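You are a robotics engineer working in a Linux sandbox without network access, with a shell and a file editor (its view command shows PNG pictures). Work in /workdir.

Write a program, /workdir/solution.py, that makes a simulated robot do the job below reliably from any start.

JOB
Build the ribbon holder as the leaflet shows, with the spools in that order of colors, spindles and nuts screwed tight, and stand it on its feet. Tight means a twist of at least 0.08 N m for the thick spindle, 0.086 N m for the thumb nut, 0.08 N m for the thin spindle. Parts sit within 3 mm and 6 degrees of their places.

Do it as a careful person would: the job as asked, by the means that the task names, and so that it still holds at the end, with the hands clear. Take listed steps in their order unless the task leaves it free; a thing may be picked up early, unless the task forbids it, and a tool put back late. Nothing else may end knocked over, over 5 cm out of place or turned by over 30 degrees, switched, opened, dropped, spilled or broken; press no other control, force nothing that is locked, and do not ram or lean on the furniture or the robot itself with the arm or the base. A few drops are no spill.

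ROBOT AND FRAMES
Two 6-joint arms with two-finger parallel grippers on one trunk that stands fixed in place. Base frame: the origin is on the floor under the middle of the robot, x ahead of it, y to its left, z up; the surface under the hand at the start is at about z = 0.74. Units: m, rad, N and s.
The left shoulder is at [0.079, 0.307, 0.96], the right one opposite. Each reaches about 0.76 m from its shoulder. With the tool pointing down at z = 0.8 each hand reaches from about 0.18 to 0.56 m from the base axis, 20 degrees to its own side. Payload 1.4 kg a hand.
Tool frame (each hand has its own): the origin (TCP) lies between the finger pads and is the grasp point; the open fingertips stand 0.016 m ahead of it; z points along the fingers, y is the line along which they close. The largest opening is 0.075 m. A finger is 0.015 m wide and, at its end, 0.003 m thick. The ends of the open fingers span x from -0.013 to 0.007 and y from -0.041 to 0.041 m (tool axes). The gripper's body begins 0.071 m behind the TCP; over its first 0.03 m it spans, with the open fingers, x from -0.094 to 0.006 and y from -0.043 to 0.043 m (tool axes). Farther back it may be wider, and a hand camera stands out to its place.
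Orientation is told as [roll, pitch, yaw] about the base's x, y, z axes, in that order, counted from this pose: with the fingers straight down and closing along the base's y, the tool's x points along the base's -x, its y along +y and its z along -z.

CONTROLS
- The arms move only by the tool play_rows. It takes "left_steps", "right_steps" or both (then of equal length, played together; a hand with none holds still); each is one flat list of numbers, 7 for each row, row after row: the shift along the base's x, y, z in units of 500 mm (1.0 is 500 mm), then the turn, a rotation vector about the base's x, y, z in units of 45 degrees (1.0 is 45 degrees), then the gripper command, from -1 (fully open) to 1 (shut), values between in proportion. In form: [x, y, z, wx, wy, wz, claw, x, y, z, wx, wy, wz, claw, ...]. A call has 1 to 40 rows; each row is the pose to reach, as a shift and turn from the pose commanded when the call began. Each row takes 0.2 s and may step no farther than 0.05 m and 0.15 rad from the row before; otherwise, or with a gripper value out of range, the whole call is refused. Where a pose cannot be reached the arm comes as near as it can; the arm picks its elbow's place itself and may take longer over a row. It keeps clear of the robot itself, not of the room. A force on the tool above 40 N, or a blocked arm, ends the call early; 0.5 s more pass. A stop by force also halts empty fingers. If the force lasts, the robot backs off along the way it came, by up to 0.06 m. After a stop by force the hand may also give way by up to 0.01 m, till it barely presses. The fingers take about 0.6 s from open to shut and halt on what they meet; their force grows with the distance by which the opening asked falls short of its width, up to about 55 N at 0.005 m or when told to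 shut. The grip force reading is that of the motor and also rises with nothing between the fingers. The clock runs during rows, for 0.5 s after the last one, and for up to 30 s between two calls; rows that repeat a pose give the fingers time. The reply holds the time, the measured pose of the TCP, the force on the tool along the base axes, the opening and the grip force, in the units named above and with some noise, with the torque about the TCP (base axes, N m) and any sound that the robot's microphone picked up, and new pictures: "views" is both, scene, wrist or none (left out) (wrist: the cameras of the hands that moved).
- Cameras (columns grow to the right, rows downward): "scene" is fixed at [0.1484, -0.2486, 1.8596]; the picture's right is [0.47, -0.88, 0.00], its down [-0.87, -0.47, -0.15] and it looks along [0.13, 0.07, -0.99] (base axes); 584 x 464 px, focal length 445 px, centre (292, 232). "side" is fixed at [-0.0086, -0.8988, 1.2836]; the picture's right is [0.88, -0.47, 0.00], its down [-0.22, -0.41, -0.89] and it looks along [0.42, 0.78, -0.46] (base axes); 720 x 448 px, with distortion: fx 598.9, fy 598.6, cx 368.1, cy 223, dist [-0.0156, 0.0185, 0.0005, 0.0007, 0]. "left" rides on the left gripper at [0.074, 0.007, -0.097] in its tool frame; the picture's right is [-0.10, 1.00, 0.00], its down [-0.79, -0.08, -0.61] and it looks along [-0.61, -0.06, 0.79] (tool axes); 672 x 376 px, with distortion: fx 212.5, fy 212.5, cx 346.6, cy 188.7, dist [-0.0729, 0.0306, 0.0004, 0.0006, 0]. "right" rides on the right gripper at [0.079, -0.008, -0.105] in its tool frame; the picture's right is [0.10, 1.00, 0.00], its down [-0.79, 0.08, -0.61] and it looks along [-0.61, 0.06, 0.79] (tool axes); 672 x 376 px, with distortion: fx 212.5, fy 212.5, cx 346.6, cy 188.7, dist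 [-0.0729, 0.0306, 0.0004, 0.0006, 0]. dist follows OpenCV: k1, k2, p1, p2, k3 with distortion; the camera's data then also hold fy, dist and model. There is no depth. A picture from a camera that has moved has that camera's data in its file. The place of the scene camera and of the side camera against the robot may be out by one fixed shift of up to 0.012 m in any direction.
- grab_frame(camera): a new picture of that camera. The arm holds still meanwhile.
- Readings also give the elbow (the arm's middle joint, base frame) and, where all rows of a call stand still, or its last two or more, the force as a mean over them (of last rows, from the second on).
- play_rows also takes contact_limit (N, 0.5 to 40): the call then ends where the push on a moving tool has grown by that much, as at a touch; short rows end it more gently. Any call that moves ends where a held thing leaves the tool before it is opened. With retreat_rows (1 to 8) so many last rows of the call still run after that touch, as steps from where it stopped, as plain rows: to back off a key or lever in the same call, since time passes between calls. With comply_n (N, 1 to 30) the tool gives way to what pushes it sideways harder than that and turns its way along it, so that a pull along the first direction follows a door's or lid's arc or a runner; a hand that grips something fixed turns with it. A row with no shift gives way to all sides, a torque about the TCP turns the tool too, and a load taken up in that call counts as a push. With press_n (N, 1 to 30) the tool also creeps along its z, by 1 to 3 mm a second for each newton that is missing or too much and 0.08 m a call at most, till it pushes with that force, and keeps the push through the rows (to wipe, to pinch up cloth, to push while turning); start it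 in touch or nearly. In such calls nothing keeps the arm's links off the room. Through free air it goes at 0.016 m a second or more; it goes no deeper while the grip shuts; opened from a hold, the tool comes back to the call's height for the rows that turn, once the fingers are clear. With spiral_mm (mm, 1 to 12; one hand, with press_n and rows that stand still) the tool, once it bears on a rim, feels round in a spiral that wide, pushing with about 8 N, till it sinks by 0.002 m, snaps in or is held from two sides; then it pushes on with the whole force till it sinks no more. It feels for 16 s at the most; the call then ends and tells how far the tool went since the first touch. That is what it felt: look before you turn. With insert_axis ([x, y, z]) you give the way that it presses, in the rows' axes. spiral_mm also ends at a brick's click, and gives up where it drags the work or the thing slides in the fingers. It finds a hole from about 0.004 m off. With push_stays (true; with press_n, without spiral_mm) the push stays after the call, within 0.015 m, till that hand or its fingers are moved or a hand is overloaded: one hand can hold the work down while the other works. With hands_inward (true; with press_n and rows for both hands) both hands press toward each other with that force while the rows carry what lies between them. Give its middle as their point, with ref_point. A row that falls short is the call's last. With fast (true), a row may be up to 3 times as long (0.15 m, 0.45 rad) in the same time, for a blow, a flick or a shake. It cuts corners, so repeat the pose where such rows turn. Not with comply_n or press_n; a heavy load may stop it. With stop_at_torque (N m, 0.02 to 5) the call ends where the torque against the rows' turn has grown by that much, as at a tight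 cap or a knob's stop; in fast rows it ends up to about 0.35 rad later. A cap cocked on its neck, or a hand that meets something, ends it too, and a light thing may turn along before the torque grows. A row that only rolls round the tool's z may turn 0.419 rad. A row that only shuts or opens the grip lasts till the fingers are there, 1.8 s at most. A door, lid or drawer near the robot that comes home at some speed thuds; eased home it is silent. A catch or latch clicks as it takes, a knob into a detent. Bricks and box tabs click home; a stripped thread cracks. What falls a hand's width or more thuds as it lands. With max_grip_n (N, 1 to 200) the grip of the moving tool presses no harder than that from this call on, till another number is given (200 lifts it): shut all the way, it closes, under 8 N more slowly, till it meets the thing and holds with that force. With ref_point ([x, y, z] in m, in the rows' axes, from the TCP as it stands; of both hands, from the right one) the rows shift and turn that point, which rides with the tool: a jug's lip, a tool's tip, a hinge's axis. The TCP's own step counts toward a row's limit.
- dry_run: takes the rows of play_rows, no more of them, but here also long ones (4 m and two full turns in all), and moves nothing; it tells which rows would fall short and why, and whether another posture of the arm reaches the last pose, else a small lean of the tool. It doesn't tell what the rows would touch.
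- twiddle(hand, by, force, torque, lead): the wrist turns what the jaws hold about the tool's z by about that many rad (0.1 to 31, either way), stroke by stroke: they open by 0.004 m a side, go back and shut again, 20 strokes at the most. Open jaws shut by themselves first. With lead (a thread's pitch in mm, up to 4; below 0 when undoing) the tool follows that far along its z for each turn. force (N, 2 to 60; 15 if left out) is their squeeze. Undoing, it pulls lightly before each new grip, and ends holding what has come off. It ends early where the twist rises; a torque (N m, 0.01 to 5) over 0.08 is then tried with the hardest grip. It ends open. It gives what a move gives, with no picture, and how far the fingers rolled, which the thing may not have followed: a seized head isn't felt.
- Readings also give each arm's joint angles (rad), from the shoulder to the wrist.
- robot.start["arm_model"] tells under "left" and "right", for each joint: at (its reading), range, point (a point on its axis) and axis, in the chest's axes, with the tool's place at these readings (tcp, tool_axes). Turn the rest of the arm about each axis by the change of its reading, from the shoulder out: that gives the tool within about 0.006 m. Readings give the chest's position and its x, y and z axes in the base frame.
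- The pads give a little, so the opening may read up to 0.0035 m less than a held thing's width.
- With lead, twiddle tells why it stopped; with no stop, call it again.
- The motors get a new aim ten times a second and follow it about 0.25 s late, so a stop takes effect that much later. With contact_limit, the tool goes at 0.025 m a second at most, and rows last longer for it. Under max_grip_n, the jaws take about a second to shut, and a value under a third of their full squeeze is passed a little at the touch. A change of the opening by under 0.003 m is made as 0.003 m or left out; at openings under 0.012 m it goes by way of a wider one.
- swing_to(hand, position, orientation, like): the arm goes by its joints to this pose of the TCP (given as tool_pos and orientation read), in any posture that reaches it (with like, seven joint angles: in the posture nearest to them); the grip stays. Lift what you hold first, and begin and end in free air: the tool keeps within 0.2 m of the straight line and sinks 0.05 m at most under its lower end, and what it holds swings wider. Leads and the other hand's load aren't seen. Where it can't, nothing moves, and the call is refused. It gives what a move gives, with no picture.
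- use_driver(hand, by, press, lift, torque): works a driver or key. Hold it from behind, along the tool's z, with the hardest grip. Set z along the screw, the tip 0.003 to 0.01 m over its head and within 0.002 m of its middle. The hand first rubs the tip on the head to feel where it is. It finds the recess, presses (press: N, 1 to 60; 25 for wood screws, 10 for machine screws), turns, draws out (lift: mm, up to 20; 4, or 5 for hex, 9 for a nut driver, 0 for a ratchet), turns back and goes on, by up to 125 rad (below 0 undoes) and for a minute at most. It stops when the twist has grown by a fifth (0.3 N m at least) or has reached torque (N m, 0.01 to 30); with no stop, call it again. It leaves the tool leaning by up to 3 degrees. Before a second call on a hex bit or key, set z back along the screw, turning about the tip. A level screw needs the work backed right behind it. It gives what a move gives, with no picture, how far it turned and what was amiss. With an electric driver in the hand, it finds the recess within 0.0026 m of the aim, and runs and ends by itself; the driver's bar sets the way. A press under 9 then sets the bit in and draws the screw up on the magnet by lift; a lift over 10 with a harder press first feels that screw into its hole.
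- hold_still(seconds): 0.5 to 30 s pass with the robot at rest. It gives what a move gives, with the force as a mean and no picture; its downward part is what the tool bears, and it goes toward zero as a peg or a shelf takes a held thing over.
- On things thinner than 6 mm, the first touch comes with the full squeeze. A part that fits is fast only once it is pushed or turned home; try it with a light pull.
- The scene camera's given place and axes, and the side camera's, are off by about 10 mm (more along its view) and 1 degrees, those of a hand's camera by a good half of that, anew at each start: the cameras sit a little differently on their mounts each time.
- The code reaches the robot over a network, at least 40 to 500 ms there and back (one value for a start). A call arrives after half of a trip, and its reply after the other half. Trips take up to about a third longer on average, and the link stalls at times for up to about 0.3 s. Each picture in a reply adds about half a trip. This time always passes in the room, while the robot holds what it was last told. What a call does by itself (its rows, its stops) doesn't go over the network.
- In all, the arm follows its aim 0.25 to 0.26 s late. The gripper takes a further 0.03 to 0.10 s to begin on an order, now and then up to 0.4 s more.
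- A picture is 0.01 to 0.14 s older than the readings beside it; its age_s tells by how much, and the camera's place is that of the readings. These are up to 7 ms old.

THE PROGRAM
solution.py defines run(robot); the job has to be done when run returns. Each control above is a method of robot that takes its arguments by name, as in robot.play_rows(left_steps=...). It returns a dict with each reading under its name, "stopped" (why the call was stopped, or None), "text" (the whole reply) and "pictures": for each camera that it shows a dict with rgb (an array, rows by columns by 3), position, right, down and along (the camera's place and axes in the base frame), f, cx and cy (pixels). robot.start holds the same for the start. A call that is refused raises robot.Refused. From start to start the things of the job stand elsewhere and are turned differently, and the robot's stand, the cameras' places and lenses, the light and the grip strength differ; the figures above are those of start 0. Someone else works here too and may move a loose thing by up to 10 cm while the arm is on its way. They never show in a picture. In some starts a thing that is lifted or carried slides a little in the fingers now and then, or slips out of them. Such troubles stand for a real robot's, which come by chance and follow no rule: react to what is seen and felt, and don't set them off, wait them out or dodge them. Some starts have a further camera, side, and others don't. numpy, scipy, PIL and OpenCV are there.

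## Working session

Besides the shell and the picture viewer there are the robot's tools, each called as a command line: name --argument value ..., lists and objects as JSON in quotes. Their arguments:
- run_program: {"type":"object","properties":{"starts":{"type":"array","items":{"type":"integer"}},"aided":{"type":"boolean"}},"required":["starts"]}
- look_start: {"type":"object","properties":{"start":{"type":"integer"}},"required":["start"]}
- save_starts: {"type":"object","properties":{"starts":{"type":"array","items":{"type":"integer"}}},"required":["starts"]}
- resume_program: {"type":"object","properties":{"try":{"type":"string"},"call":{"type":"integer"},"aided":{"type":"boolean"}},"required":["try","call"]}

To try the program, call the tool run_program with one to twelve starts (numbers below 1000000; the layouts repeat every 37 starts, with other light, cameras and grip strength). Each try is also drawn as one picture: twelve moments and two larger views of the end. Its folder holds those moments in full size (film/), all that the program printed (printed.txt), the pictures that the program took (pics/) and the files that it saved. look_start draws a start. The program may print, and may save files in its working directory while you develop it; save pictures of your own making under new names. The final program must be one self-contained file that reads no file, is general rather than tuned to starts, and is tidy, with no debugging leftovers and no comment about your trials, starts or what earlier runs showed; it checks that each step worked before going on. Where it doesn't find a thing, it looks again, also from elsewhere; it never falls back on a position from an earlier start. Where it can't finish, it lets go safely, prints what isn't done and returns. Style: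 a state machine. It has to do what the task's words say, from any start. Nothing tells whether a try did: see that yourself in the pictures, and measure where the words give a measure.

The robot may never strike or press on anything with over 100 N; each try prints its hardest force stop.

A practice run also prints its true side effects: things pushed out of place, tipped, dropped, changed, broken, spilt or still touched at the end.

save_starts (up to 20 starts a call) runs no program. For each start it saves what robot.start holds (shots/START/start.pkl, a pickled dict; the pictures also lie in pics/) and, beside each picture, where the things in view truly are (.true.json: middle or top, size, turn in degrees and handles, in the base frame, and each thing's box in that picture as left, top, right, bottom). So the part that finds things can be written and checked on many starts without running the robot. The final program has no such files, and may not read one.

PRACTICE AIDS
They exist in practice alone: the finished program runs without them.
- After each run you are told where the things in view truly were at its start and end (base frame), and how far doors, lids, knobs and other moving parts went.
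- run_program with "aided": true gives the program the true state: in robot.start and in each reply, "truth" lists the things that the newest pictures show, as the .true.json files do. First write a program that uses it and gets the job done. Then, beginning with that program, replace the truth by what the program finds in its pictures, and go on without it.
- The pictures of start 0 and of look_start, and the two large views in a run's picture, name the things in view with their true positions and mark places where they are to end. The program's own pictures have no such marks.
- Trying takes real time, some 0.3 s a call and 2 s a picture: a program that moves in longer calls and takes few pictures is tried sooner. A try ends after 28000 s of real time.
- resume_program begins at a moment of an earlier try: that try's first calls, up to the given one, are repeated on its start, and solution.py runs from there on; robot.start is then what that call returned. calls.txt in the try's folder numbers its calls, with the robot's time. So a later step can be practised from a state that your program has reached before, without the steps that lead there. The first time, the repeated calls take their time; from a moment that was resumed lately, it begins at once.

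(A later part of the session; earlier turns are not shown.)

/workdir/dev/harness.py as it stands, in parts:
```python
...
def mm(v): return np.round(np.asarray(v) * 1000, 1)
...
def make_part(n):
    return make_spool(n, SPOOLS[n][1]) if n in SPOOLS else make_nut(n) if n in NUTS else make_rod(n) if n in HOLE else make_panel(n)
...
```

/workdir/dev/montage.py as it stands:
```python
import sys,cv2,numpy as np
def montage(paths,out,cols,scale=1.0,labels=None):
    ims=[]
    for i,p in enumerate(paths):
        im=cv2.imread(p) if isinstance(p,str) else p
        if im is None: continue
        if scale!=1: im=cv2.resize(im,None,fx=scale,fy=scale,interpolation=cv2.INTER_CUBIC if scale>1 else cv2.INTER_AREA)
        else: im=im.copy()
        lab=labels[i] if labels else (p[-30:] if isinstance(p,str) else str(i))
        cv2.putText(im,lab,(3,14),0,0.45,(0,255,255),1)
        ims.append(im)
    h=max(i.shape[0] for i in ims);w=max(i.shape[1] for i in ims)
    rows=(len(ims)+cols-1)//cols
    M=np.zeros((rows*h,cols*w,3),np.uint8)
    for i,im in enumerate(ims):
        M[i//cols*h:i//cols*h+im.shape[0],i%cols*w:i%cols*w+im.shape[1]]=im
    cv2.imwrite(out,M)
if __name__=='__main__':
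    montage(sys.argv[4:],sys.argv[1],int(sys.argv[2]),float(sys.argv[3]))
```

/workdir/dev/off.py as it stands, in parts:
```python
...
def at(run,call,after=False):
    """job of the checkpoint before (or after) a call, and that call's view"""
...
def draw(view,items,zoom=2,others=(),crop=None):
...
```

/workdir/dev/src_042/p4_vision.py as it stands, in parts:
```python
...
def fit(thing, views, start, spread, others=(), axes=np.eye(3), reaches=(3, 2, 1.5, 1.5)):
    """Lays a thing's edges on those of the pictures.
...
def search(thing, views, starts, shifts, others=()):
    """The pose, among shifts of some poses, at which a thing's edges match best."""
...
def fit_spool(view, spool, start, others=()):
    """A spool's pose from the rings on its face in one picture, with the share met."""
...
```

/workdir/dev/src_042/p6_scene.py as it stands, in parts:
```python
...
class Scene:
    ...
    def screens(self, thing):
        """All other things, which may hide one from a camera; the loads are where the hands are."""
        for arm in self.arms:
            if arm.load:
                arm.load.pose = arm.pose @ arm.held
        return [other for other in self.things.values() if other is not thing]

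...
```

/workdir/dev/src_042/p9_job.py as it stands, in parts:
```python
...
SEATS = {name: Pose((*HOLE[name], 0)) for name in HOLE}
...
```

```bash
cd /workdir/runs; grep -h "height" 03[789]*/notes.txt 04*/notes.txt | awk '{n=$3; v=$4; if (n=="plain"||n=="nut") {n=n $4; v=$5}; print n, v}' | python3 -c "
import sys,collections,numpy as np
d=collections.defaultdict(list)
for l in sys.stdin:
    n,v=l.split(); d[n].append(np.nan if v=='None' else float(v))
for n,v in d.items():
    v=np.array(v); print(n,len(v),'nan',np.isnan(v).sum(),'med %.1f'%np.nanmedian(v),'sorted top',np.sort(v[~np.isnan(v)])[::-1][:8],'low',np.sort(v[~np.isnan(v)])[:3])
"; grep -l "not home\|not at its place" */notes.txt; python3 - <<'E'
import glob,re
import numpy as np
rows=[]
for f in sorted(glob.glob('/workdir/runs/03[789]*/notes.txt')+glob.glob('/workdir/runs/04*/notes.txt')):
    L=open(f).read().split('\n'); st=None
    for i,l in enumerate(L):
        m=re.search(r"NEXT (\w+) \['([^']+)'\]",l)
        if m: st=m.groups()
        if 'settled' in l and st[0] in('start_thread','push_in') and 'peck' in L[i+1]:
            m=re.search(r"peck \[(.*?)\] sunk (\S+) landed \[(.*?)\]",L[i+1])
            sp=np.array(m[1].split(),float); la=np.array(m[3].split(),float)
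            rows.append((st[1],float(m[2]),np.linalg.norm(sp-la),f.split('/')[3]))
for n in ('thick','thin','rail','nut 1','nut 2'):
    r=[x for x in rows if x[0]==n]; v=np.array([x[1] for x in r])
    print(n,len(r),'mean %.1f sd %.1f'%(v.mean(),v.std()),'top',[(x[1],round(x[2],1),x[3][-7:]) for x in sorted(r,key=lambda x:-x[1])[:7]],'low',np.sort(v)[:3])
E
```

```text
thick 59 nan 0 med -1.4 sorted top [ 1.1  1.   0.5  0.5  0.4  0.2  0.1 -0. ] low [-4.3 -3.6 -2.7]
thin 56 nan 1 med -0.2 sorted top [5.3 3.1 2.9 1.7 1.6 1.6 1.5 1.4] low [-2.3 -2.2 -2.1]
rail 55 nan 0 med 0.4 sorted top [3.6 3.3 3.  2.4 1.9 1.7 1.5 1.5] low [-1.8 -1.5 -1. ]
pink 57 nan 0 med 1.8 sorted top [10.3  7.9  7.4  6.7  6.4  6.3  6.2  5.3] low [-2.7 -2.6 -2.6]
orange 54 nan 0 med -0.8 sorted top [2.6 2.4 2.3 1.9 1.6 1.6 1.5 1.4] low [-3.9 -2.8 -2.6]
teal 54 nan 0 med -0.2 sorted top [3.4 2.5 2.1 2.  1.7 1.2 1.2 1.2] low [-2.4 -2.4 -2. ]
blue 54 nan 0 med -0.6 sorted top [1.9 1.2 1.1 1.1 1.  0.7 0.7 0.6] low [-2.2 -1.9 -1.9]
purple 54 nan 0 med -0.8 sorted top [1.7 0.8 0.8 0.8 0.3 0.2 0.1 0.1] low [-2.1 -2.  -1.9]
red 54 nan 0 med -1.4 sorted top [4.  2.7 2.4 2.2 1.7 1.4 1.3 1.1] low [-3.  -3.  -2.8]
yellow 53 nan 0 med 0.0 sorted top [2.3 2.2 2.2 1.9 1.7 1.4 1.3 1.2] low [-2.6 -2.1 -1.9]
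green 53 nan 0 med -1.0 sorted top [ 0.7  0.6  0.4  0.2  0.1  0.1 -0.   0. ] low [-2.8 -2.3 -2.1]
plainpanel 53 nan 0 med 0.4 sorted top [3.1 2.5 2.1 1.9 1.9 1.7 1.6 1.6] low [-1.7 -0.6 -0.6]
nut1 55 nan 2 med 0.6 sorted top [3.2 2.8 2.8 2.4 2.3 2.3 2.2 2.2] low [-1.6 -1.4 -1.2]
nut2 50 nan 1 med 0.1 sorted top [0.9 0.8 0.8 0.7 0.6 0.5 0.5 0.4] low [-0.5 -0.5 -0.5]
033_start42/notes.txt
034_start2/notes.txt
034_start5/notes.txt
038_start21/notes.txt
038_start78/notes.txt
039_start119/notes.txt
039_start144/notes.txt
040_start212/notes.txt
042_start227/notes.txt
042_start228/notes.txt
thick 58 mean -0.3 sd 2.0 top [(2.6, np.float64(2.8), 'start20'), (2.4, np.float64(0.8), 'start16'), (2.2, np.float64(1.7), 'start27'), (2.0, np.float64(1.6), 'tart208'), (1.8, np.float64(0.7), 'start32'), (1.6, np.float64(1.1), 'start13'), (1.6, np.float64(0.5), 'start19')] low [-12.1  -4.6  -2.3]
thin 56 mean 0.4 sd 1.4 top [(5.8, np.float64(4.0), 'tart240'), (4.0, np.float64(2.6), 'start20'), (2.9, np.float64(0.7), 'tart233'), (2.2, np.float64(2.3), 'tart113'), (1.9, np.float64(1.7), 'start81'), (1.8, np.float64(1.8), 'tart249'), (1.6, np.float64(1.2), 'tart111')] low [-2.3 -2.2 -1.3]
rail 61 mean 0.9 sd 2.7 top [(9.6, np.float64(3.0), '_start9'), (7.9, np.float64(1.3), 'start17'), (7.9, np.float64(2.7), 'start17'), (7.6, np.float64(0.2), 'start17'), (7.5, np.float64(1.6), 'start17'), (2.5, np.float64(1.6), 'start27'), (2.5, np.float64(0.4), 'start20')] low [-6.  -3.9 -2.6]
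nut 1 55 mean 0.7 sd 0.9 top [(5.7, np.float64(3.0), 'tart214'), (1.9, np.float64(0.7), 'start32'), (1.8, np.float64(0.2), 'tart233'), (1.7, np.float64(0.2), 'tart144'), (1.7, np.float64(0.3), 'tart147'), (1.5, np.float64(0.6), '_start9'), (1.5, np.float64(0.5), 'tart234')] low [-1.7 -0.7 -0.6]
nut 2 48 mean 0.2 sd 0.6 top [(1.7, np.float64(0.7), 'tart255'), (1.4, np.float64(0.8), 'start17'), (1.1, np.float64(2.5), '_start9'), (1.1, np.float64(1.3), 'tart145'), (1.1, np.float64(1.9), 'tart249'), (1.0, np.float64(0.9), 'tart217'), (0.9, np.float64(1.4), 'tart188')] low [-1.  -0.9 -0.7]
```

```bash
cd /workdir; cat dev/off.py; cat src/p3_shapes.py
```

```text
import os; os.environ['OPENBLAS_NUM_THREADS']='1'
import glob,pickle,time,sys
for f in sorted(glob.glob('/workdir/src/p*.py')): exec(compile(open(f).read(),f,'exec'))
_h=open("/workdir/dev/harness.py").read();exec(_h[:_h.index("def state(job")])
from montage import montage
def readlog(path):
    f=open(path if path.endswith('pkl') else f'/workdir/runs/{path}/log.pkl','rb');L=[]
    while True:
        try: L.append(pickle.load(f))
        except (EOFError,pickle.UnpicklingError): return L
def base_of(run):
    l=open(f'/workdir/runs/{run}/notes.txt').readline().split()
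    return (int(l[2]) if len(l)>2 else int(os.path.basename(l[1])[:4]),l[1]) if l and l[0]=='RESUMED' else (0,None)
_LOGS={}
def at(run,call,after=False):
    """job of the checkpoint before (or after) a call, and that call's view"""
    if run not in _LOGS: _LOGS.clear();_LOGS[run]=readlog(run)
    L=_LOGS[run];base,src=base_of(run);cks=([src] if src else [])+sorted(glob.glob(f'/workdir/runs/{run}/ck/*.pkl'))
    num=lambda c:int(os.path.basename(c)[:4]);before=[c for c in cks if num(c)<call]
    job=rebuild(pickle.load(open([c for c in cks if num(c)>=call][0] if after or not before else before[-1],'rb')))
    for n,k,r in L[:call-base+1]:
        if 'left_tool_pos' in r: job.link.reply=r
    V=[View(a,r['pictures'][a.hand]) for a in job.arms if a.hand in(r.get('pictures') or {})]
    for v in V: v.truth=r.get('truth')
    return job,(V[-1] if V else None)
def draw(view,items,zoom=2,others=(),crop=None):
    im=cv2.resize((255*(view.rgb[...,::-1]/255.)**0.75).astype(np.uint8),None,fx=zoom,fy=zoom,interpolation=cv2.INTER_CUBIC);U=[]
    for th,pose in items:
        pts,n,s=view.outline(th,pose,[o for o in others if o is not th])
        if not len(pts): continue
        px=view.project(pts);off,st=view.edge_offsets(px,n,s,1.5)
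        for u,o,w in zip(px,off,st):
            U.append(u);c=(0,255,0) if abs(o)<0.8 and w>4.9 else (255,120,0) if w<=4.9 else (0,0,255)
            cv2.circle(im,tuple(np.round(((u+0.5)*zoom-0.5)*16).astype(int)),16,c,-1,cv2.LINE_AA,4)
    if crop and U:
        c=((np.min(U,0)+np.max(U,0))/2*zoom).astype(int);im=np.pad(im,((crop,crop),(crop,crop),(0,0)))[c[1]+crop//2:c[1]+crop//2+crop,c[0]+crop//2:c[0]+crop//2+crop]
    return im
def plot(series,w=430,h=330):
    im=np.full((h,w,3),255,np.uint8);X=np.concatenate([s[0] for s in series]);Y=np.concatenate([s[1] for s in series])
    f=lambda x,y:(int(30+(x-X.min())/np.ptp(X)*(w-40)),int(h-15-(y-Y.min())/np.ptp(Y)*(h-35)))
    for (x,y),c in zip(series,[(255,0,0),(0,0,255),(150,150,150),(0,160,0)]):
        P=[f(a,b) for a,b in zip(x,y)]
        for a,b in zip(P,P[1:]): cv2.line(im,a,b,c,1);cv2.circle(im,b,2,c,-1)
    cv2.putText(im,'x %.1f..%.1f y %.1f..%.1f'%(X.min(),X.max(),Y.min(),Y.max()),(40,14),0,0.45,(0,0,0),1);return im

# ---------------------------------------------------------------------------
# Shapes of the parts and of the hand
# ---------------------------------------------------------------------------


def circle(radius, height, centre=(0, 0), count=32, brighter=0):
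    """Edge samples round a level circle: point, tangent, and whether it is signed.

    `brighter` is 1 where the outside is whiter, -1 the inside, 0 if unknown.
    """
    angles = np.arange(count) * 2 * math.pi / count
    out = np.column_stack([np.cos(angles), np.sin(angles), np.zeros(count)])
    return np.column_stack([radius * out + (*centre, height),
                            np.cross(UP, out) * (brighter or 1), np.full(count, abs(brighter))])


def segment(start, end, spacing=0.004):
    start, end = np.asarray(start, float), np.asarray(end, float)
    count = max(1, round(np.linalg.norm(end - start) / spacing))
    points = start + (np.arange(count)[:, None] + 0.5) / count * (end - start)
    return np.column_stack([points, np.tile(unit(end - start), (count, 1)), np.zeros(count)])


class Solid:
    """The convex hull of some points, for tests of distance and of sight."""

    def __init__(self, corners):
        self.corners = np.array(corners, float)
        self.hull = ConvexHull(self.corners)
        planes = np.unique(self.hull.equations.round(6), axis=0)
        self.normals, self.offsets = planes[:, :3], planes[:, 3]
        self.middle = self.corners.mean(0)
        self.reach = np.linalg.norm(self.corners - self.middle, axis=1).max()

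    @functools.lru_cache(maxsize=64)
    def skin(self, spacing):
        """Points spread over the surface, the corners among them."""
        shares = np.linspace(0, 1, 2 + int(4 * self.reach / spacing))
        mixes = np.array([(a, b, 1 - a - b) for a in shares for b in shares if a + b < 1.001])
        points = (mixes @ self.corners[self.hull.simplices]).reshape(-1, 3)
        kept = np.unique((points / spacing).round(), axis=0, return_index=True)[1]
        return np.vstack([self.corners, points[kept]])

    def distance(self, points):
        return (points @ self.normals.T + self.offsets).max(-1)

    def hides(self, eye, points, grown):
        """Which lines of sight from the eye pass through the solid."""
        at_eye = self.normals @ eye + self.offsets - grown
        at_point = points @ self.normals.T + self.offsets - grown
        crossing = at_eye / (at_eye - at_point + 1e-12)
        enters = np.where(at_eye > 0, np.where(at_point > 0, 2, crossing), 0).max(-1)
        leaves = np.where((at_eye <= 0) & (at_point > 0), crossing, 1).min(-1)
        return enters < leaves

    def edges(self, eye):
        return np.zeros((0, 7))


def box(low, high):
    return Solid(list(itertools.product(*zip(low, high))))


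class Cylinder(Solid):
    """Stands along z; `rims` are the heights at which an end's edge shows."""

    def __init__(self, radius, low, high, centre=(0, 0), rims=()):
        super().__init__(np.vstack([circle(radius, z, centre, 20)[:, :3] for z in (low, high)]))
        self.radius, self.low, self.high = radius, low, high
        self.centre, self.rims = np.array(centre, float), rims

    def edges(self, eye):
        away = eye[:2] - self.centre
        half = math.acos(min(1.0, self.radius / (span(away) + 1e-9)))
        lines = [circle(self.radius, z, self.centre, 8 + int(1500 * self.radius)) for z in self.rims]
        for side in (-1, 1) if half else ():
            x, y = self.centre + self.radius * heading(bearing(away) + side * half)[:2]
            lines.append(segment((x, y, self.low + 0.002), (x, y, self.high - 0.002)))
        return np.vstack(lines + [super().edges(eye)])


class Plate(Solid):
    """A flat piece with a convex outline, which runs counterclockwise."""

    def __init__(self, outline, low, high):
        super().__init__([(x, y, z) for x, y in outline for z in (low, high)])
        self.outline, self.low, self.high = np.array(outline), low, high

    def edges(self, eye):
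        """The outline as the eye sees it."""
        lines = []
        near, far = (self.high, self.low) if eye[2] > self.low else (self.low, self.high)
        for start, end in zip(self.outline, np.roll(self.outline, -1, axis=0)):
            along, to_eye = end - start, eye[:2] - start
            side_shows = along[0] * to_eye[1] < along[1] * to_eye[0]
            for z in (near, far) if side_shows else (near,):
                lines.append(segment((*start, z), (*end, z), 0.005))
        return np.vstack(lines)


class Thing:
    """Something in the room: solids and face markings in its own frame.

    A part also has the `width` at which it is gripped, and a round one the
    level `tips` down to which the fingers reach along its side.
    """

    def __init__(self, name, solids, marks=(), pose=None):
        self.name, self.solids, self.pose = name, list(solids), pose
        self.marks = np.vstack([np.zeros((0, 7)), *marks])
        self.plain_solids = []

    @property
    def all_solids(self):
        return self.solids + self.plain_solids

    @property
    def bottom(self):
        """The lowest point of the thing's axis, in its own frame."""
        return UP * min(solid.corners[:, 2].min() for solid in self.all_solids)

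    def edges(self, eye):
        """Edge samples that the thing itself doesn't hide from an eye in its frame."""
        edges = np.vstack([self.marks] + [solid.edges(eye) for solid in self.solids])
        for solid in self.solids:
            edges = edges[~solid.hides(eye, edges[:, :3], -0.0005)]
        for solid in self.plain_solids:
            edges = edges[~solid.hides(eye, edges[:, :3], 0.0015)]
        return edges


TABLE, BOARD = 0.74, 0.749
PANEL, BODY, STUD = 0.012, 0.104, 0.024
HOLE = {"thick": (0.008, -0.04), "thin": (0.008, 0.04), "rail": (-0.03, 0.0)}
ROD_RADIUS = {"thick": 0.011, "thin": 0.007, "rail": 0.007}
ROD_FOOT = {"thick": (0.005, 0.01), "thin": (0.003, 0.01), "rail": (0.004, 0.0105)}
NUT_RADIUS, NUT_HEIGHT, NUT_HEAD = 0.014, 0.016, 0.0105
# Radii of the bore, the inner and outer edge of the coloured ring and the rim; height.
BROAD, NARROW = (0.012, 0.0164, 0.0248, 0.028, 0.033), (0.008, 0.0124, 0.0218, 0.025, 0.02)
# Each ribbon's colour as a share of the spool's white, and its spool's size.
SPOOLS = {
    "pink": ((1.01, 0.73, 0.89), NARROW), "orange": ((0.94, 0.56, 0.29), NARROW),
    "teal": ((0.28, 0.66, 0.71), NARROW), "blue": ((0.29, 0.43, 0.76), NARROW),
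    "purple": ((0.49, 0.36, 0.68), NARROW), "red": ((0.75, 0.29, 0.29), BROAD),
    "yellow": ((1.0, 0.9, 0.37), BROAD), "green": ((0.34, 0.58, 0.39), BROAD),
}
NUTS = ("nut 1", "nut 2")
HOLDER = "threaded panel"
LOOSE = (*SPOOLS, *NUTS)


def make_spool(name, size, pose=None):
    """The frame's origin is the middle of the upper face."""
    _, inner, outer, rim, height = size
    spool = Thing(name, [Solid(Cylinder(rim, -height, 0).corners)],
                  [circle(inner, 0, brighter=-1), circle(outer, 0, brighter=1)], pose)
    spool.size, spool.height = size, height
    spool.width, spool.tips = 2 * rim, max(-0.018, 0.006 - height)
    return spool


def nut_head(top, centre=(0, 0)):
    return Cylinder(NUT_RADIUS - 0.0002, top - NUT_HEAD, top, centre, rims=(top, top - NUT_HEAD))


def make_nut(name, pose=None, overturned=False):
    """The frame's origin is the middle of the upper face. The boss only shows when it is not underneath."""
    boss = Cylinder(0.008, -NUT_HEIGHT, -NUT_HEAD + 0.002, rims=(-NUT_HEIGHT,))
    nut = Thing(name, [nut_head(0), boss if overturned else Solid(boss.corners)],
                [circle(0.003, 0, count=12, brighter=1)], pose)
    nut.height, nut.width, nut.tips = NUT_HEIGHT, 2 * NUT_RADIUS, -NUT_HEAD
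    return nut


def make_wheel(nut):
    """A nut that stands on its rim, as a thing to be gripped by its faces; the origin is on top of the rim."""
    half = np.array([NUT_RADIUS, NUT_HEIGHT / 2, NUT_RADIUS])
    pose = Pose(nut.pose((0, 0, -half[1])) + NUT_RADIUS * UP, about(2, bearing(nut.pose.axis) - math.pi / 2))
    wheel = Thing("nut", [box(-half - NUT_RADIUS * UP, half - NUT_RADIUS * UP)], pose=pose)
    # The fingers may close on the boss or on the head alone.
    wheel.height, wheel.width, wheel.tips = 2 * NUT_RADIUS, NUT_HEIGHT - 0.002, -NUT_RADIUS
    return wheel


def panel_outline():
    """The straight edge, the foot, is at x = -0.045."""
    half = [(-0.045, -0.088)] + [
        (0.02 + 0.025 * math.sin(a), -0.0535 - 0.025 * math.cos(a))
        for a in np.linspace(0.15, math.pi / 2, 6)]
    return half + [(x, -y) for x, y in reversed(half)]


def make_panel(name, pose=None):
    """The frame's origin is the middle of the face with the holes in view."""
    radii = {"thick": 0.0035, "thin": 0.0035, "rail": 0.0042}
    if name == HOLDER:
        radii.update(thick=0.008, thin=0.006)
    marks = [circle(radius, z, HOLE[hole], 12) for hole, radius in radii.items() for z in (0, -PANEL)]
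    panel = Thing(name, [Plate(panel_outline(), -PANEL, 0)], marks, pose)
    panel.width, panel.handles = PANEL, {}
    return panel


def rod_solids(name, centre=(0, 0)):
    """A spindle or the rail, standing on the lower end of its body; the edges are chamfered."""
    shoulder = BODY - 0.0015
    radius, tip = (0.0037, BODY + 0.0095) if name == "rail" else (0.003, BODY + STUD - 0.0007)
    return [Cylinder(ROD_RADIUS[name], 0, shoulder, centre, rims=(0.0005, shoulder)),
            Cylinder(radius, BODY, tip, centre, rims=(tip,))]


def make_rod(name, pose=None):
    """Only the lower rim tells a lean along the line of sight, so it is sampled densely."""
    radius, length = ROD_FOOT[name]
    rod = Thing(name, rod_solids(name), [circle(ROD_RADIUS[name], 0.0005, count=40)], pose)
    rod.plain_solids.append(Cylinder(radius, -length, -0.002))
    rod.width, rod.tips = 2 * ROD_RADIUS[name], BODY - 0.02
    return rod


# A finger's corners, with y counted outward from its inner face.
FINGER = np.array([(0.007, 0, 0.016), (0.007, 0.003, 0.016), (-0.013, 0, 0.016),
                   (-0.013, 0.003, 0.016), (0.006, 0, -0.071), (0.006, 0.018, -0.06),
                   (-0.09, 0, -0.06), (-0.09, 0.018, -0.06), (-0.09, 0, -0.071)])
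FINGERS = {side: Solid(FINGER * (1, side, 1)) for side in (-1, 1)}
FINGER_FACE = Solid([(x, y, z) for x, _, z in FINGER for y in (-1, 1)])
PALM = box((-0.094, -0.045, -0.101), (0.006, 0.045, -0.069))
TRUNK = box((-0.3, -0.43, 0), (0.167, 0.43, 0.866))


def hand_skin(opening):
    """Points spread over the fingers and the palm, in the tool's frame."""
    fingers = [finger.skin(0.008) + (0, side * opening / 2, 0) for side, finger in FINGERS.items()]
    return np.vstack([*fingers, PALM.skin(0.014)])
```

```bash
cd /workdir/runs; grep -H "height pink" 03[789]*/notes.txt 04*/notes.txt | awk '$5>4.5' ; cd /workdir; sed -n '/^def fit_spool/,/^def find_nuts/p' src/p4_vision.py | head -120; sed -n '/^def search/,/^def fit_spool/p' src/p4_vision.py | head -130
```

```text
037_start14/notes.txt:  [342] height pink 6.7 0.71/52
038_start24/notes.txt:  [374] height pink 6.3 0.72/50
038_start35/notes.txt:  [365] height pink 5.3 0.82/51
039_start114/notes.txt:  [349] height pink 6.2 0.76/51
040_start192/notes.txt:  [340] height pink 6.4 0.65/52
042_start227/notes.txt:  [345] height pink 7.9 0.76/50
042_start227/notes.txt:  [418] height pink 10.3 0.69/49
042_start228/notes.txt:  [352] height pink 7.4 0.63/51
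def fit_spool(view, spool, start, others=()):
    """A spool's pose from the rings on its face in one picture, with the share met."""
    scale = view.focal[0] / np.linalg.norm(start.p - view.camera.p)
    reaches = [max(1.2, scale * reach) for reach in (0.003, 0.002, 0.0015, 0.001)]
    pose, met, count = fit(spool, [view], start, (0.03,) * 3 + (0.3, 0.3, 0), others,
                           start.R, reaches)
    return pose, met * min(1.0, count / 36)


def spot_spools(view):
    """The spools that a picture shows lying about: colour -> pose of the upper face."""
    cell = 0.0015
    points, colours = view.flatten(BOARD + 0.025, 0.42, cell)
    whiteness = np.log(colours.min(2) + 15)
    radii = cell * np.hypot(*np.meshgrid(np.arange(-22, 23), np.arange(-22, 23)))
    match = 0
    for size, scale in itertools.product((NARROW, BROAD), (0.88, 1.0, 1.13)):
        bore, inner, outer, rim = scale * np.array(size[:4])
        white = ((radii > bore) & (radii < inner)) | ((radii > outer) & (radii < rim))
        face = cv2.GaussianBlur(white.astype(np.float32), (0, 0), 0.9)
        mask = ((radii > bore + 0.8 * cell) & (radii < rim - cell / 2)).astype(np.float32)
        face = (face - face[mask > 0].mean()) * mask
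        mean, square = (cv2.filter2D(x, -1, mask / mask.sum()) for x in (whiteness, whiteness ** 2))
        spread = np.sqrt(np.maximum(square - mean ** 2, 0) + 0.04 ** 2)
        match = np.maximum(match, cv2.filter2D(whiteness, -1, face) / spread
                           / np.linalg.norm(face) / math.sqrt(mask.sum()))
    peaks = (match > 0.3) & (match == cv2.dilate(match, np.ones((21, 21), np.uint8)))
    places = points[peaks][np.argsort(-match[peaks])]
    found = {}
    for place in places[view.shows(places)][:30]:
        best, level = (0.7, None, None), {}
        for tilt, size in itertools.product(LEANS, (NARROW, BROAD)):
            if any(tilt) and (best[1] or level[size] < 0.25):
                continue
            spool = make_spool("spool", size)
            sight = place - view.camera.p
            start = Pose(view.camera.p + sight * (BOARD + size[4] - view.camera.p[2]) / sight[2],
                         turn(tilt))
            pose, met = fit_spool(view, spool, start)
            level.setdefault(size, met)
            name = ring_colour(view, spool, pose) if met > best[0] else None
            if name and SPOOLS[name][1] is size and abs(pose.p[2] - start.p[2]) < 0.05:
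                best = met, name, pose
        if best[1] and best[1] not in found:
            found[best[1]] = best[2]
    return found


MAP_CELL = 0.003
MAP = np.stack(np.meshgrid(np.arange(0.12, 0.85, MAP_CELL), np.arange(-0.78, 0.7, MAP_CELL),
                           indexing="ij"), -1)


def warmth_map(views, heights, others=()):
    """The warmth of colour that the pictures agree on over the table, at some heights."""
    layers = []
    for view in views:
        warmth = view.warmth(others)
        for height in heights:
            points = np.dstack([MAP, np.full(MAP.shape[:2], height)])
            near = np.linalg.norm(points - view.camera.p, axis=2) < 0.6
            layers.append(np.where(near, sample(warmth, view.project(points)), np.nan))
    layers = np.sort(layers, axis=0)
    counts = np.isfinite(layers).sum(0)
    return np.nan_to_num(np.take_along_axis(layers, (0.4 * counts).astype(int)[None], 0)[0])


def footprints(warmth, solids, height, yaws, rim=0.012):
    """Where a map is warm within a cut through some solids and not around it.

    Yields level poses with their contrast, the best first.
    """
    middle = np.mean([solid.middle for solid in solids], 0) * (1, 1, 0)
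    reach = max(span(solid.middle - middle) + solid.reach for solid in solids) + rim
    offsets = grid(MAP_CELL, reach, reach)
    side = round(math.sqrt(len(offsets)))
    contrasts = []
    for yaw in yaws:
        points = offsets @ about(2, yaw) + middle + height * UP
        gaps = np.min([solid.distance(points) for solid in solids], 0).reshape(side, side).T
        inside, around = gaps < 0, (gaps > MAP_CELL) & (gaps < MAP_CELL + rim)
        contrasts.append(cv2.filter2D(warmth, -1, inside / inside.sum() - around / around.sum()))
    best, turns = np.max(contrasts, 0), np.argmax(contrasts, 0)
    peaks = best == cv2.dilate(best, np.ones((15, 15), np.uint8))
    for at in sorted(zip(*np.nonzero(peaks & (best > 0.05))), key=lambda at: -best[at]):
        axes = about(2, yaws[turns[at]])
        yield Pose(np.append(MAP[at], 0) - axes @ middle, axes), float(best[at])
def search(thing, views, starts, shifts, others=()):
    """The pose, among shifts of some poses, at which a thing's edges match best."""
    best, cell = (-1.0, starts[0]), np.linalg.norm(shifts[1] - shifts[0])
    for start in starts:
        total, count = np.zeros(len(shifts)), 0
        for view in views:
            points, normals, _ = view.outline(thing, start, others)
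            every = max(1, len(points) // 60)
            points, (nx, ny) = points[::every], normals[::every].T
            doubled = np.column_stack([nx * nx - ny * ny, 2 * nx * ny])
            grain = view.grain(int(0.45 * cell * view.focal[0] / view.range_to(thing, starts[0])))
            for first in range(0, len(shifts), 2000) if len(points) else ():
                pixels = view.project(shifts[first:first + 2000, None] + points)
                total[first:first + 2000] += (sample(grain, pixels) * doubled).sum((1, 2))
            count += len(points)
        score = total.max() / (count + 10)
        if score > best[0]:
            best = score, start.shifted(shifts[total.argmax()])
    return best[1], float(best[0])


def grid(cell, *reaches, axes=np.eye(3)):
    """Shifts that fill a box, which reaches so far along each of the axes."""
    ticks = [cell * np.arange(-round(reach / cell), round(reach / cell) + 1)
             for reach in (*reaches, 0, 0)[:3]]
    return np.stack(np.meshgrid(*ticks), -1).reshape(-1, 3) @ axes.T


def ring_colour(view, spool, pose):
    """Name of the ribbon colour on a spool's face, if it is one."""
    bore, inner, outer, _, _ = spool.size
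    rings = [pose(circle(radius, 0)[:, :3]) for radius in ((inner + outer) / 2, (bore + inner) / 2)]
    seen = view.shows(rings[0]) & view.shows(rings[1])
    if seen.sum() < 8:
        return None
    colour, white = (sample(view.smooth(), view.project(ring[seen])) + 1 for ring in rings)
    shown = np.median(np.log(colour / white), 0)
    distance = np.linalg.norm(pose.p - view.camera.p)
    misses = {}
    for name, (share, _) in SPOOLS.items():
        # From afar, blur mixes the ribbon's colour and the dark bore into the white.
        for mixed in np.linspace(0, min(0.85, 1.8 * distance), 7):
            ratio = np.log(np.array(share) / (1 - mixed + mixed * np.array(share)))
            miss = shown - ratio
            misses[name, mixed] = np.linalg.norm(miss - 0.6 * miss.mean()) / np.linalg.norm(ratio)
    name, mixed = min(misses, key=misses.get)
    return name if misses[name, mixed] < 0.33 else None


def fit_spool(view, spool, start, others=()):
```

```bash
cd /workdir/dev; cat > a.py <<'E'
from off import *
ims=[]
for run,call in [('042_start227',345),('042_start227',418),('042_start228',352),('037_start14',342),('040_start192',340),('039_start114',349)]:
    job,v=at(run,call,after=True)
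    h=job.holder; th=make_part('pink'); 
    if 'pink' not in job.to_do: h.plain_solids.pop()
    start=h.pose@SEATS['pink']; others=[t for t in job.scene.screens(th) if t.name!='pink']
    shifts = np.arange(-0.002, 0.015, 0.001)[:, None] * start.axis
    pose,_=search(th,[v],[start],shifts,others)
    p1,m1,c1=fit(th,[v],pose,(0.0007, 0.0007, 0.003, 0.02, 0.02, 0.01), others)
    p2,m2,c2=fit(th,[v],start,(0.0007, 0.0007, 0.003, 0.02, 0.02, 0.01), others)
    p3,m3=fit_spool(v,th,start,others)
    print(run,call,'eye',mm(v.camera.p-start.p),'search',mm(pose.p-start.p),'fit',mm(p1.p-start.p),m1,c1,'| from seat',mm(p2.p-start.p),m2,c2,'| free',mm(p3.p-start.p),m3)
    ims.append(np.vstack([draw(v,[(th,start)],4,others,320),draw(v,[(th,p1)],4,others,320)]))
cv2.imwrite('/tmp/a.png',np.hstack(ims))
E
python3 a.py
```

```text
042_start227 345 eye [-53.6 -29.  254.4] search [ 0.1 -0.  14. ] fit [-0.9 -0.3  7.9] 0.76 50 | from seat [-0.   0.2 -0.3] 1.0 50 | free [ 0.1  0.4 -0.8] 1.0
042_start227 418 eye [-40.3   4.7 249.7] search [ 0.1 -0.1 14. ] fit [-0.  -0.7 10.3] 0.6938775510204082 49 | from seat [ 0.7 -0.8  0.7] 1.0 48 | free [ 1.1 -0.9 -0.6] 1.0
042_start228 352 eye [ 49.9 -71.4 259.1] search [ 0.1 -0.  12. ] fit [ 0.5 -0.4  7.4] 0.6274509803921569 51 | from seat [-0.2  0.7  0.7] 0.98 50 | free [-1.2  2.5 -5.8] 1.0
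037_start14 342 eye [-70.1  65.5 264.9] search [ 0.  -0.1 11. ] fit [-0.3  0.   6.7] 0.7115384615384616 52 | from seat [ 0.5 -0.7  1.4] 1.0 52 | free [ 2.1 -2.3 -4.9] 1.0
040_start192 340 eye [  20.5 -102.7  268.2] search [ 0.1 -0.  11. ] fit [ 0.3 -0.5  6.4] 0.6538461538461539 52 | from seat [-0.   0.5  0.9] 0.9615384615384616 52 | free [-0.6  3.5 -6.8] 0.9215686274509803
039_start114 349 eye [ 24.7 -85.6 262. ] search [ 0.1 -0.1 11. ] fit [ 0.5 -0.5  6.2] 0.7647058823529411 51 | from seat [0.3 0.5 0.3] 0.9607843137254902 51 | free [ 0.2  1.1 -1.4] 1.0
```

View /tmp/a.png

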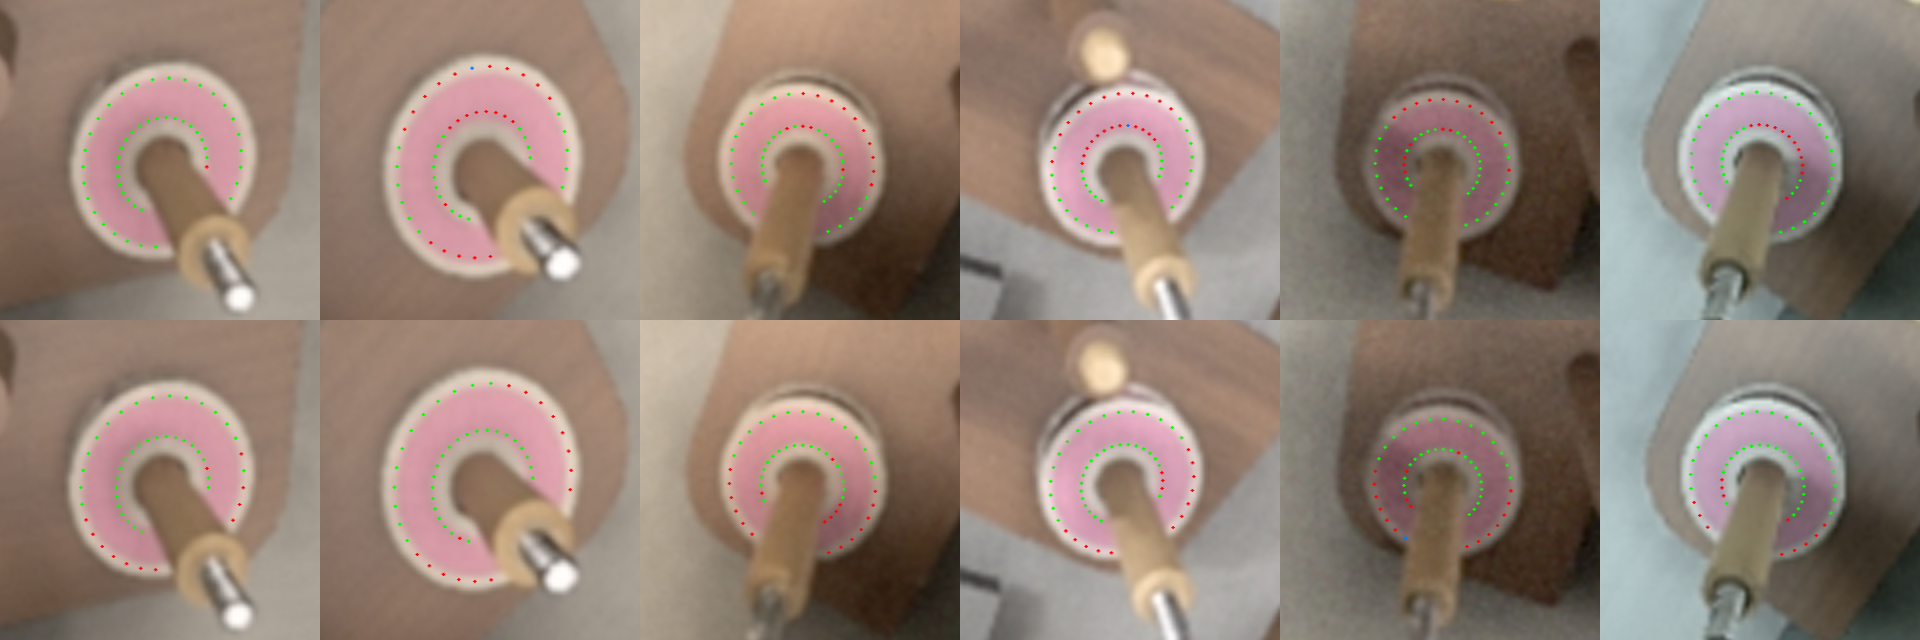

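```bash
cd /workdir/runs; for p in "040_start214:sunk 5.7" "038_start20:sunk 4.0" "037_start20:sunk 4.0" "037_start9:sunk 9.6" "038_start9:sunk 9.6" "037_start17:sunk 7.9" "038_start17:sunk 7.9"; do r=${p%%:*}; s=${p##*:}; [ -f $r/notes.txt ] && { echo "## $r"; grep -m1 -B3 -A17 "$s " $r/notes.txt | cut -c1-150 | grep -v "^        "; }; done; grep -H "sunk -12.1" */notes.txt
```

```text
## 040_start214
  [584] gauge nut 1 [-2.8  0.4  6.3] axis [-0.013   0.0003 -0.9999] 1.00/39 1.00/39
  [584] locate r threaded panel True [ 378.  -102.   759.8] yaw -124.1 tilt [0. 1.] 0.84/169 TRUE [ 379 -103  755] y146.0 t0
  [585] settled [-1.2  0.  -1. ] [-0.   0.3  0. ]
  [587] peck [-3.3 -3.7] sunk 5.7 landed [-1.4 -1.4] drift [0.4 0.1]
  [589] peck [0. 0.] sunk -0.0 landed [ 0.2 -1.8] drift [ 0.5 -0.8]
  [591] peck [0.  0.5] sunk -5.3 landed [0.3 2. ] drift [0.7 0. ]
  [593] peck [-0.5  0. ] sunk -5.5 landed [-0.7  1. ] drift [0.6 0.5]
  [595] peck [1. 0.] sunk -5.4 landed [1.  0.8] drift [0.6 0.9]
  [597] peck [-1.  -0.5] sunk -5.2 landed [-1.2 -1.4] drift [0.5 0.5]
  [599] peck [ 1.5 -0.5] sunk -5.3 landed [ 2.  -0.7] drift [0.7 0.4]
  [601] peck [-1.5  0. ] sunk -5.1 landed [-0.9 -0.6] drift [1.  0.1]
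  [603] peck [-2.   0.5] sunk -5.3 landed [-2.1  0.6] drift [1.  0.1]
  [605] peck [ 0.5 -0.5] sunk -5.3 landed [-0.1 -0.6] drift [0.6 0.1]
  [607] peck [2.5 1. ] sunk -5.4 landed [2.8 1.6] drift [0.8 0.4]
!!! [607] TROUBLE start_thread ['nut 1'] the nut 1 didn't go into its place
=== call 607 time 1719.2 cpu 204 NEXT recover ['nut 1']
=== call 609 time 1722.9 cpu 205 NEXT start_thread ['nut 1']
  [611] gauge nut 1 [-2.8  0.4  6.2] axis [-0.0198 -0.0001 -0.9998] 0.92/39 0.92/39
  [611] locate r threaded panel True [ 377.7 -101.8  759.7] yaw -124.6 tilt [0.9 1.2] 0.82/157 TRUE [ 378 -102  755] y146.0 t0
  [612] settled [-0.2 -1.   1.4] [-0.1 -0.1  0. ]
  [614] peck [-3.4 -3.7] sunk -0.6 landed [-4.2 -4.4] drift [0.4 0. ]
## 038_start20
  [246] gauge thin [-2.   0.1 99.4] axis [-0.0034 -0.0071 -1.    ] 0.81/85 0.81/85
  [246] locate r threaded panel True [323.3 -94.7 762.5] yaw -16.1 tilt [-0.   0.5] 0.82/190 TRUE [340 -92 755] y-105.0 t0
  [247] settled [-1.1  0.5 -0.8] [-0.3  0.3 -0.1]
  [249] peck [-1.8 -4.7] sunk 4.0 landed [-4.4 -5.1] drift [-1.8 -2. ]
  [251] peck [0. 0.] sunk 0.5 landed [2.7 0.2] drift [-0.5 -1.9]
  [253] peck [0. 0.] sunk 4.0 landed [-0.  -0.4] drift [-0.5 -1.9]
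  [254] stroke False t 689.8 [344.  -57.  862.3] yaw 109.9 tilt [-0.3  1.2] roll 107.7 aim-p [-1.3  0.6 -6.5] open 12.5 F [0.9 1.2 4.8] Mz 0.04
=== call 254 time 689.8 cpu 61 NEXT try_thread ['thin']
   [256] SAYS ['taken']
  [256] lift 4.2 0.82/231
  [257] locate r threaded panel True [322.7 -95.9 761.4] yaw -17.3 tilt [-0.3  1.4] 0.84/235 TRUE [339 -91 756] y-106.0 t1
=== call 257 time 695.9 cpu 62 NEXT tighten ['thin']
  [260] grip r thin t 701.9 [347.1 -60.3 860.6] yaw -21.9 tilt [-0.7  1.4] roll -108.4 aim-p [ 0.4 -0.5  0.1] open 12.7 F [0.3 0.8 0.2] Mz -0.05
  [262] stroke False t 709.8 [342.3 -55.5 857.2] yaw 110.4 tilt [0.8 1.3] roll 107.0 aim-p [  0.6  -1.4 -28.6] open 12.7 F [-1.4 -2.5 12.6] Mz 0.06
  [263] locate r threaded panel True [323.6 -98.1 762.1] yaw -18.2 tilt [-0.7  1.7] 0.83/218 TRUE [339 -92 757] y-107.0 t1
  [266] grip r thin t 717.6 [347.6 -60.  859.6] yaw -22.1 tilt [-0.5  1.7] roll -108.5 aim-p [-0.2 -0.7  1.2] open 12.5 F [2.8 2.3 0.2] Mz -0.07
  [268] stroke False t 725.5 [342.9 -55.7 855.8] yaw 110.4 tilt [0.6 1. ] roll 107.1 aim-p [  0.   -1.3 -27.3] open 12.7 F [-1.9 -2.8 12.2] Mz 0.05
  [269] locate r threaded panel True [323.3 -96.7 763.3] yaw -17.4 tilt [-1.   1.9] 0.62/225 0.87/217 TRUE [341 -93 757] y-107.0 t1
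  [272] grip r thin t 733.4 [347.8 -60.1 860.7] yaw -22.1 tilt [-0.5  1.5] roll -108.4 aim-p [-0.3 -0.7 -0. ] open 12.5 F [ 1.3  1.2 -0.8] Mz 0.0
## 037_start9
  [457] gauge rail [ -2.5   0.1 108.6] axis [-0.095   0.0064 -0.9955] 0.63/60 0.74/58
  [457] locate r threaded panel True [ 347.2 -109.7  761.9] yaw -9.7 tilt [0.5 0.3] 0.87/294 TRUE [ 358 -108  755] y-100.0 t0
  [459] settled [-0.1  0.6  0.3] [-0.   0.1  0.2]
  [461] peck [-4.1 -2.9] sunk 9.6 landed [-6.  -5.2] drift [-1.6 -1.5]
  [463] peck [-1.  0.] sunk 0.8 landed [1.5 1.9] drift [-0.3 -0.6]
  [465] peck [-1.  0.] sunk 0.6 landed [-0.6  0.6] drift [-0.2 -0.3]
  [467] peck [-0.5 -1.5] sunk 0.6 landed [-0.5 -1. ] drift [-0.2 -0.1]
  [469] peck [ 1.5 -1.5] sunk 0.8 landed [ 0.5 -1.7] drift [-0.6 -0.2]
  [471] peck [-2.  0.] sunk 0.5 landed [0.1 0. ] drift [ 0.4 -0.1]
  [473] peck [-2.  -0.5] sunk 0.8 landed [-2.7 -0.7] drift [ 0.1 -0.2]
  [475] peck [ 2.5 -0.5] sunk 0.8 landed [ 1.7 -0.1] drift [-0.3 -0. ]
  [477] peck [-2.  1.] sunk 0.7 landed [-2.8 -0.7] drift [-0.7 -0.9]
  [479] peck [-2.  1.] sunk 10.0 landed [-3.3  3.5] drift [-0.7 -0.9]
  [482] let go t 1462.2 [ 323.1 -113.7  860.7] yaw -54.6 tilt [5.4 3.7] roll -85.4 aim-p [ 1.1 -0.3 -0.8] open 25.6 F [ 0.4  0.8 -0.8] Mz 0.0
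=== call 483 time 1464.9 cpu 67 NEXT check_part ['rail']
  [486] locate r threaded panel True [ 348.1 -110.5  762.2] yaw -9.1 tilt [0.2 0.2] 0.74/323 0.74/323 TRUE [ 358 -109  755] y-100.0 t0
  [486] height rail 0.2 0.85/80
=== call 486 time 1471.0 cpu 67 NEXT place_holder ['pink']
=== call 486 time 1471.0 cpu 67 NEXT take_part ['pink']
  [489] locate r pink True [ 481.2 -105.7  769. ] yaw 0.0 tilt [0. 0.]  TRUE [ 492 -105  759] y2.0 t0
  [492] grip r pink t 1490.2 [ 483.6 -107.8  770.5] yaw -45.1 tilt [ 0. -0.] roll -104.9 aim-p [-0.  -0.2  0.3] open 47.9 F [-0.2 -0.4 -0.9] Mz 0.02
## 037_start17
  [334] gauge rail [  2.7   1.4 106.2] axis [-0.0925  0.007  -0.9957] 0.77/61 0.80/60
  [334] locate r threaded panel True [339.2 -77.4 762.6] yaw -17.8 tilt [0.4 0.4] 0.87/233 TRUE [348 -66 755] y-106.0 t0
  [337] settled [ 0.3 -0.3  0.5] [0.1 0.1 0.1]
  [339] peck [-2.7 -4.2] sunk 7.9 landed [-4.  -4.5] drift [ 0.1 -0.2]
  [341] peck [-0.5 -0.5] sunk 0.2 landed [-1.2 -1.6] drift [-0.2 -0.7]
  [343] peck [ 0.5 -1. ] sunk 0.6 landed [0.6 0.6] drift [-0.2  0. ]
  [345] peck [-1.5  0. ] sunk 0.3 landed [-1.1 -0.4] drift [ 0.  -0.2]
  [347] peck [ 1.  -1.5] sunk 0.3 landed [ 1.  -0.2] drift [0.1 0.5]
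  [349] peck [ 0.5 -2. ] sunk 0.4 landed [ 1.1 -0.9] drift [0.4 1. ]
  [351] peck [-2.  1.] sunk 0.3 landed [-2.6  0.1] drift [0.1 0.6]
  [353] peck [-1.5  1.5] sunk 0.4 landed [-1.8  0.5] drift [-0.1  0. ]
  [355] peck [ 0.5 -2.5] sunk 0.6 landed [ 1.5 -1.7] drift [0.4 0.4]
  [357] peck [2.5 1. ] sunk 0.1 landed [2.5 1.5] drift [0.4 0.7]
  [359] peck [ 0.  -2.5] sunk 0.3 landed [ 0.9 -1.8] drift [0.9 1. ]
!!! [359] TROUBLE push_in ['rail'] the rail didn't go into its place
=== call 359 time 1053.5 cpu 63 NEXT recover ['rail']
=== call 360 time 1055.7 cpu 63 NEXT push_in ['rail']
  [362] gauge rail [  2.7   1.3 106.3] axis [-0.0931  0.0091 -0.9956] 0.80/61 0.86/59
  [362] locate r threaded panel True [338.9 -76.8 762.5] yaw -17.8 tilt [0.4 0.5] 0.81/233 TRUE [348 -66 755] y-106.0 t0
  [364] settled [-0.5 -0.9  0.5] [ 0.1  0.1 -0.1]
  [366] peck [-2.7 -4.2] sunk 7.9 landed [-3.6 -6.7] drift [ 0.4 -0.2]
039_start115/notes.txt:  [160] peck [-2.8 -4.2] sunk -12.1 landed [ 0.4 -1.2] drift [1.8 1.8]
```

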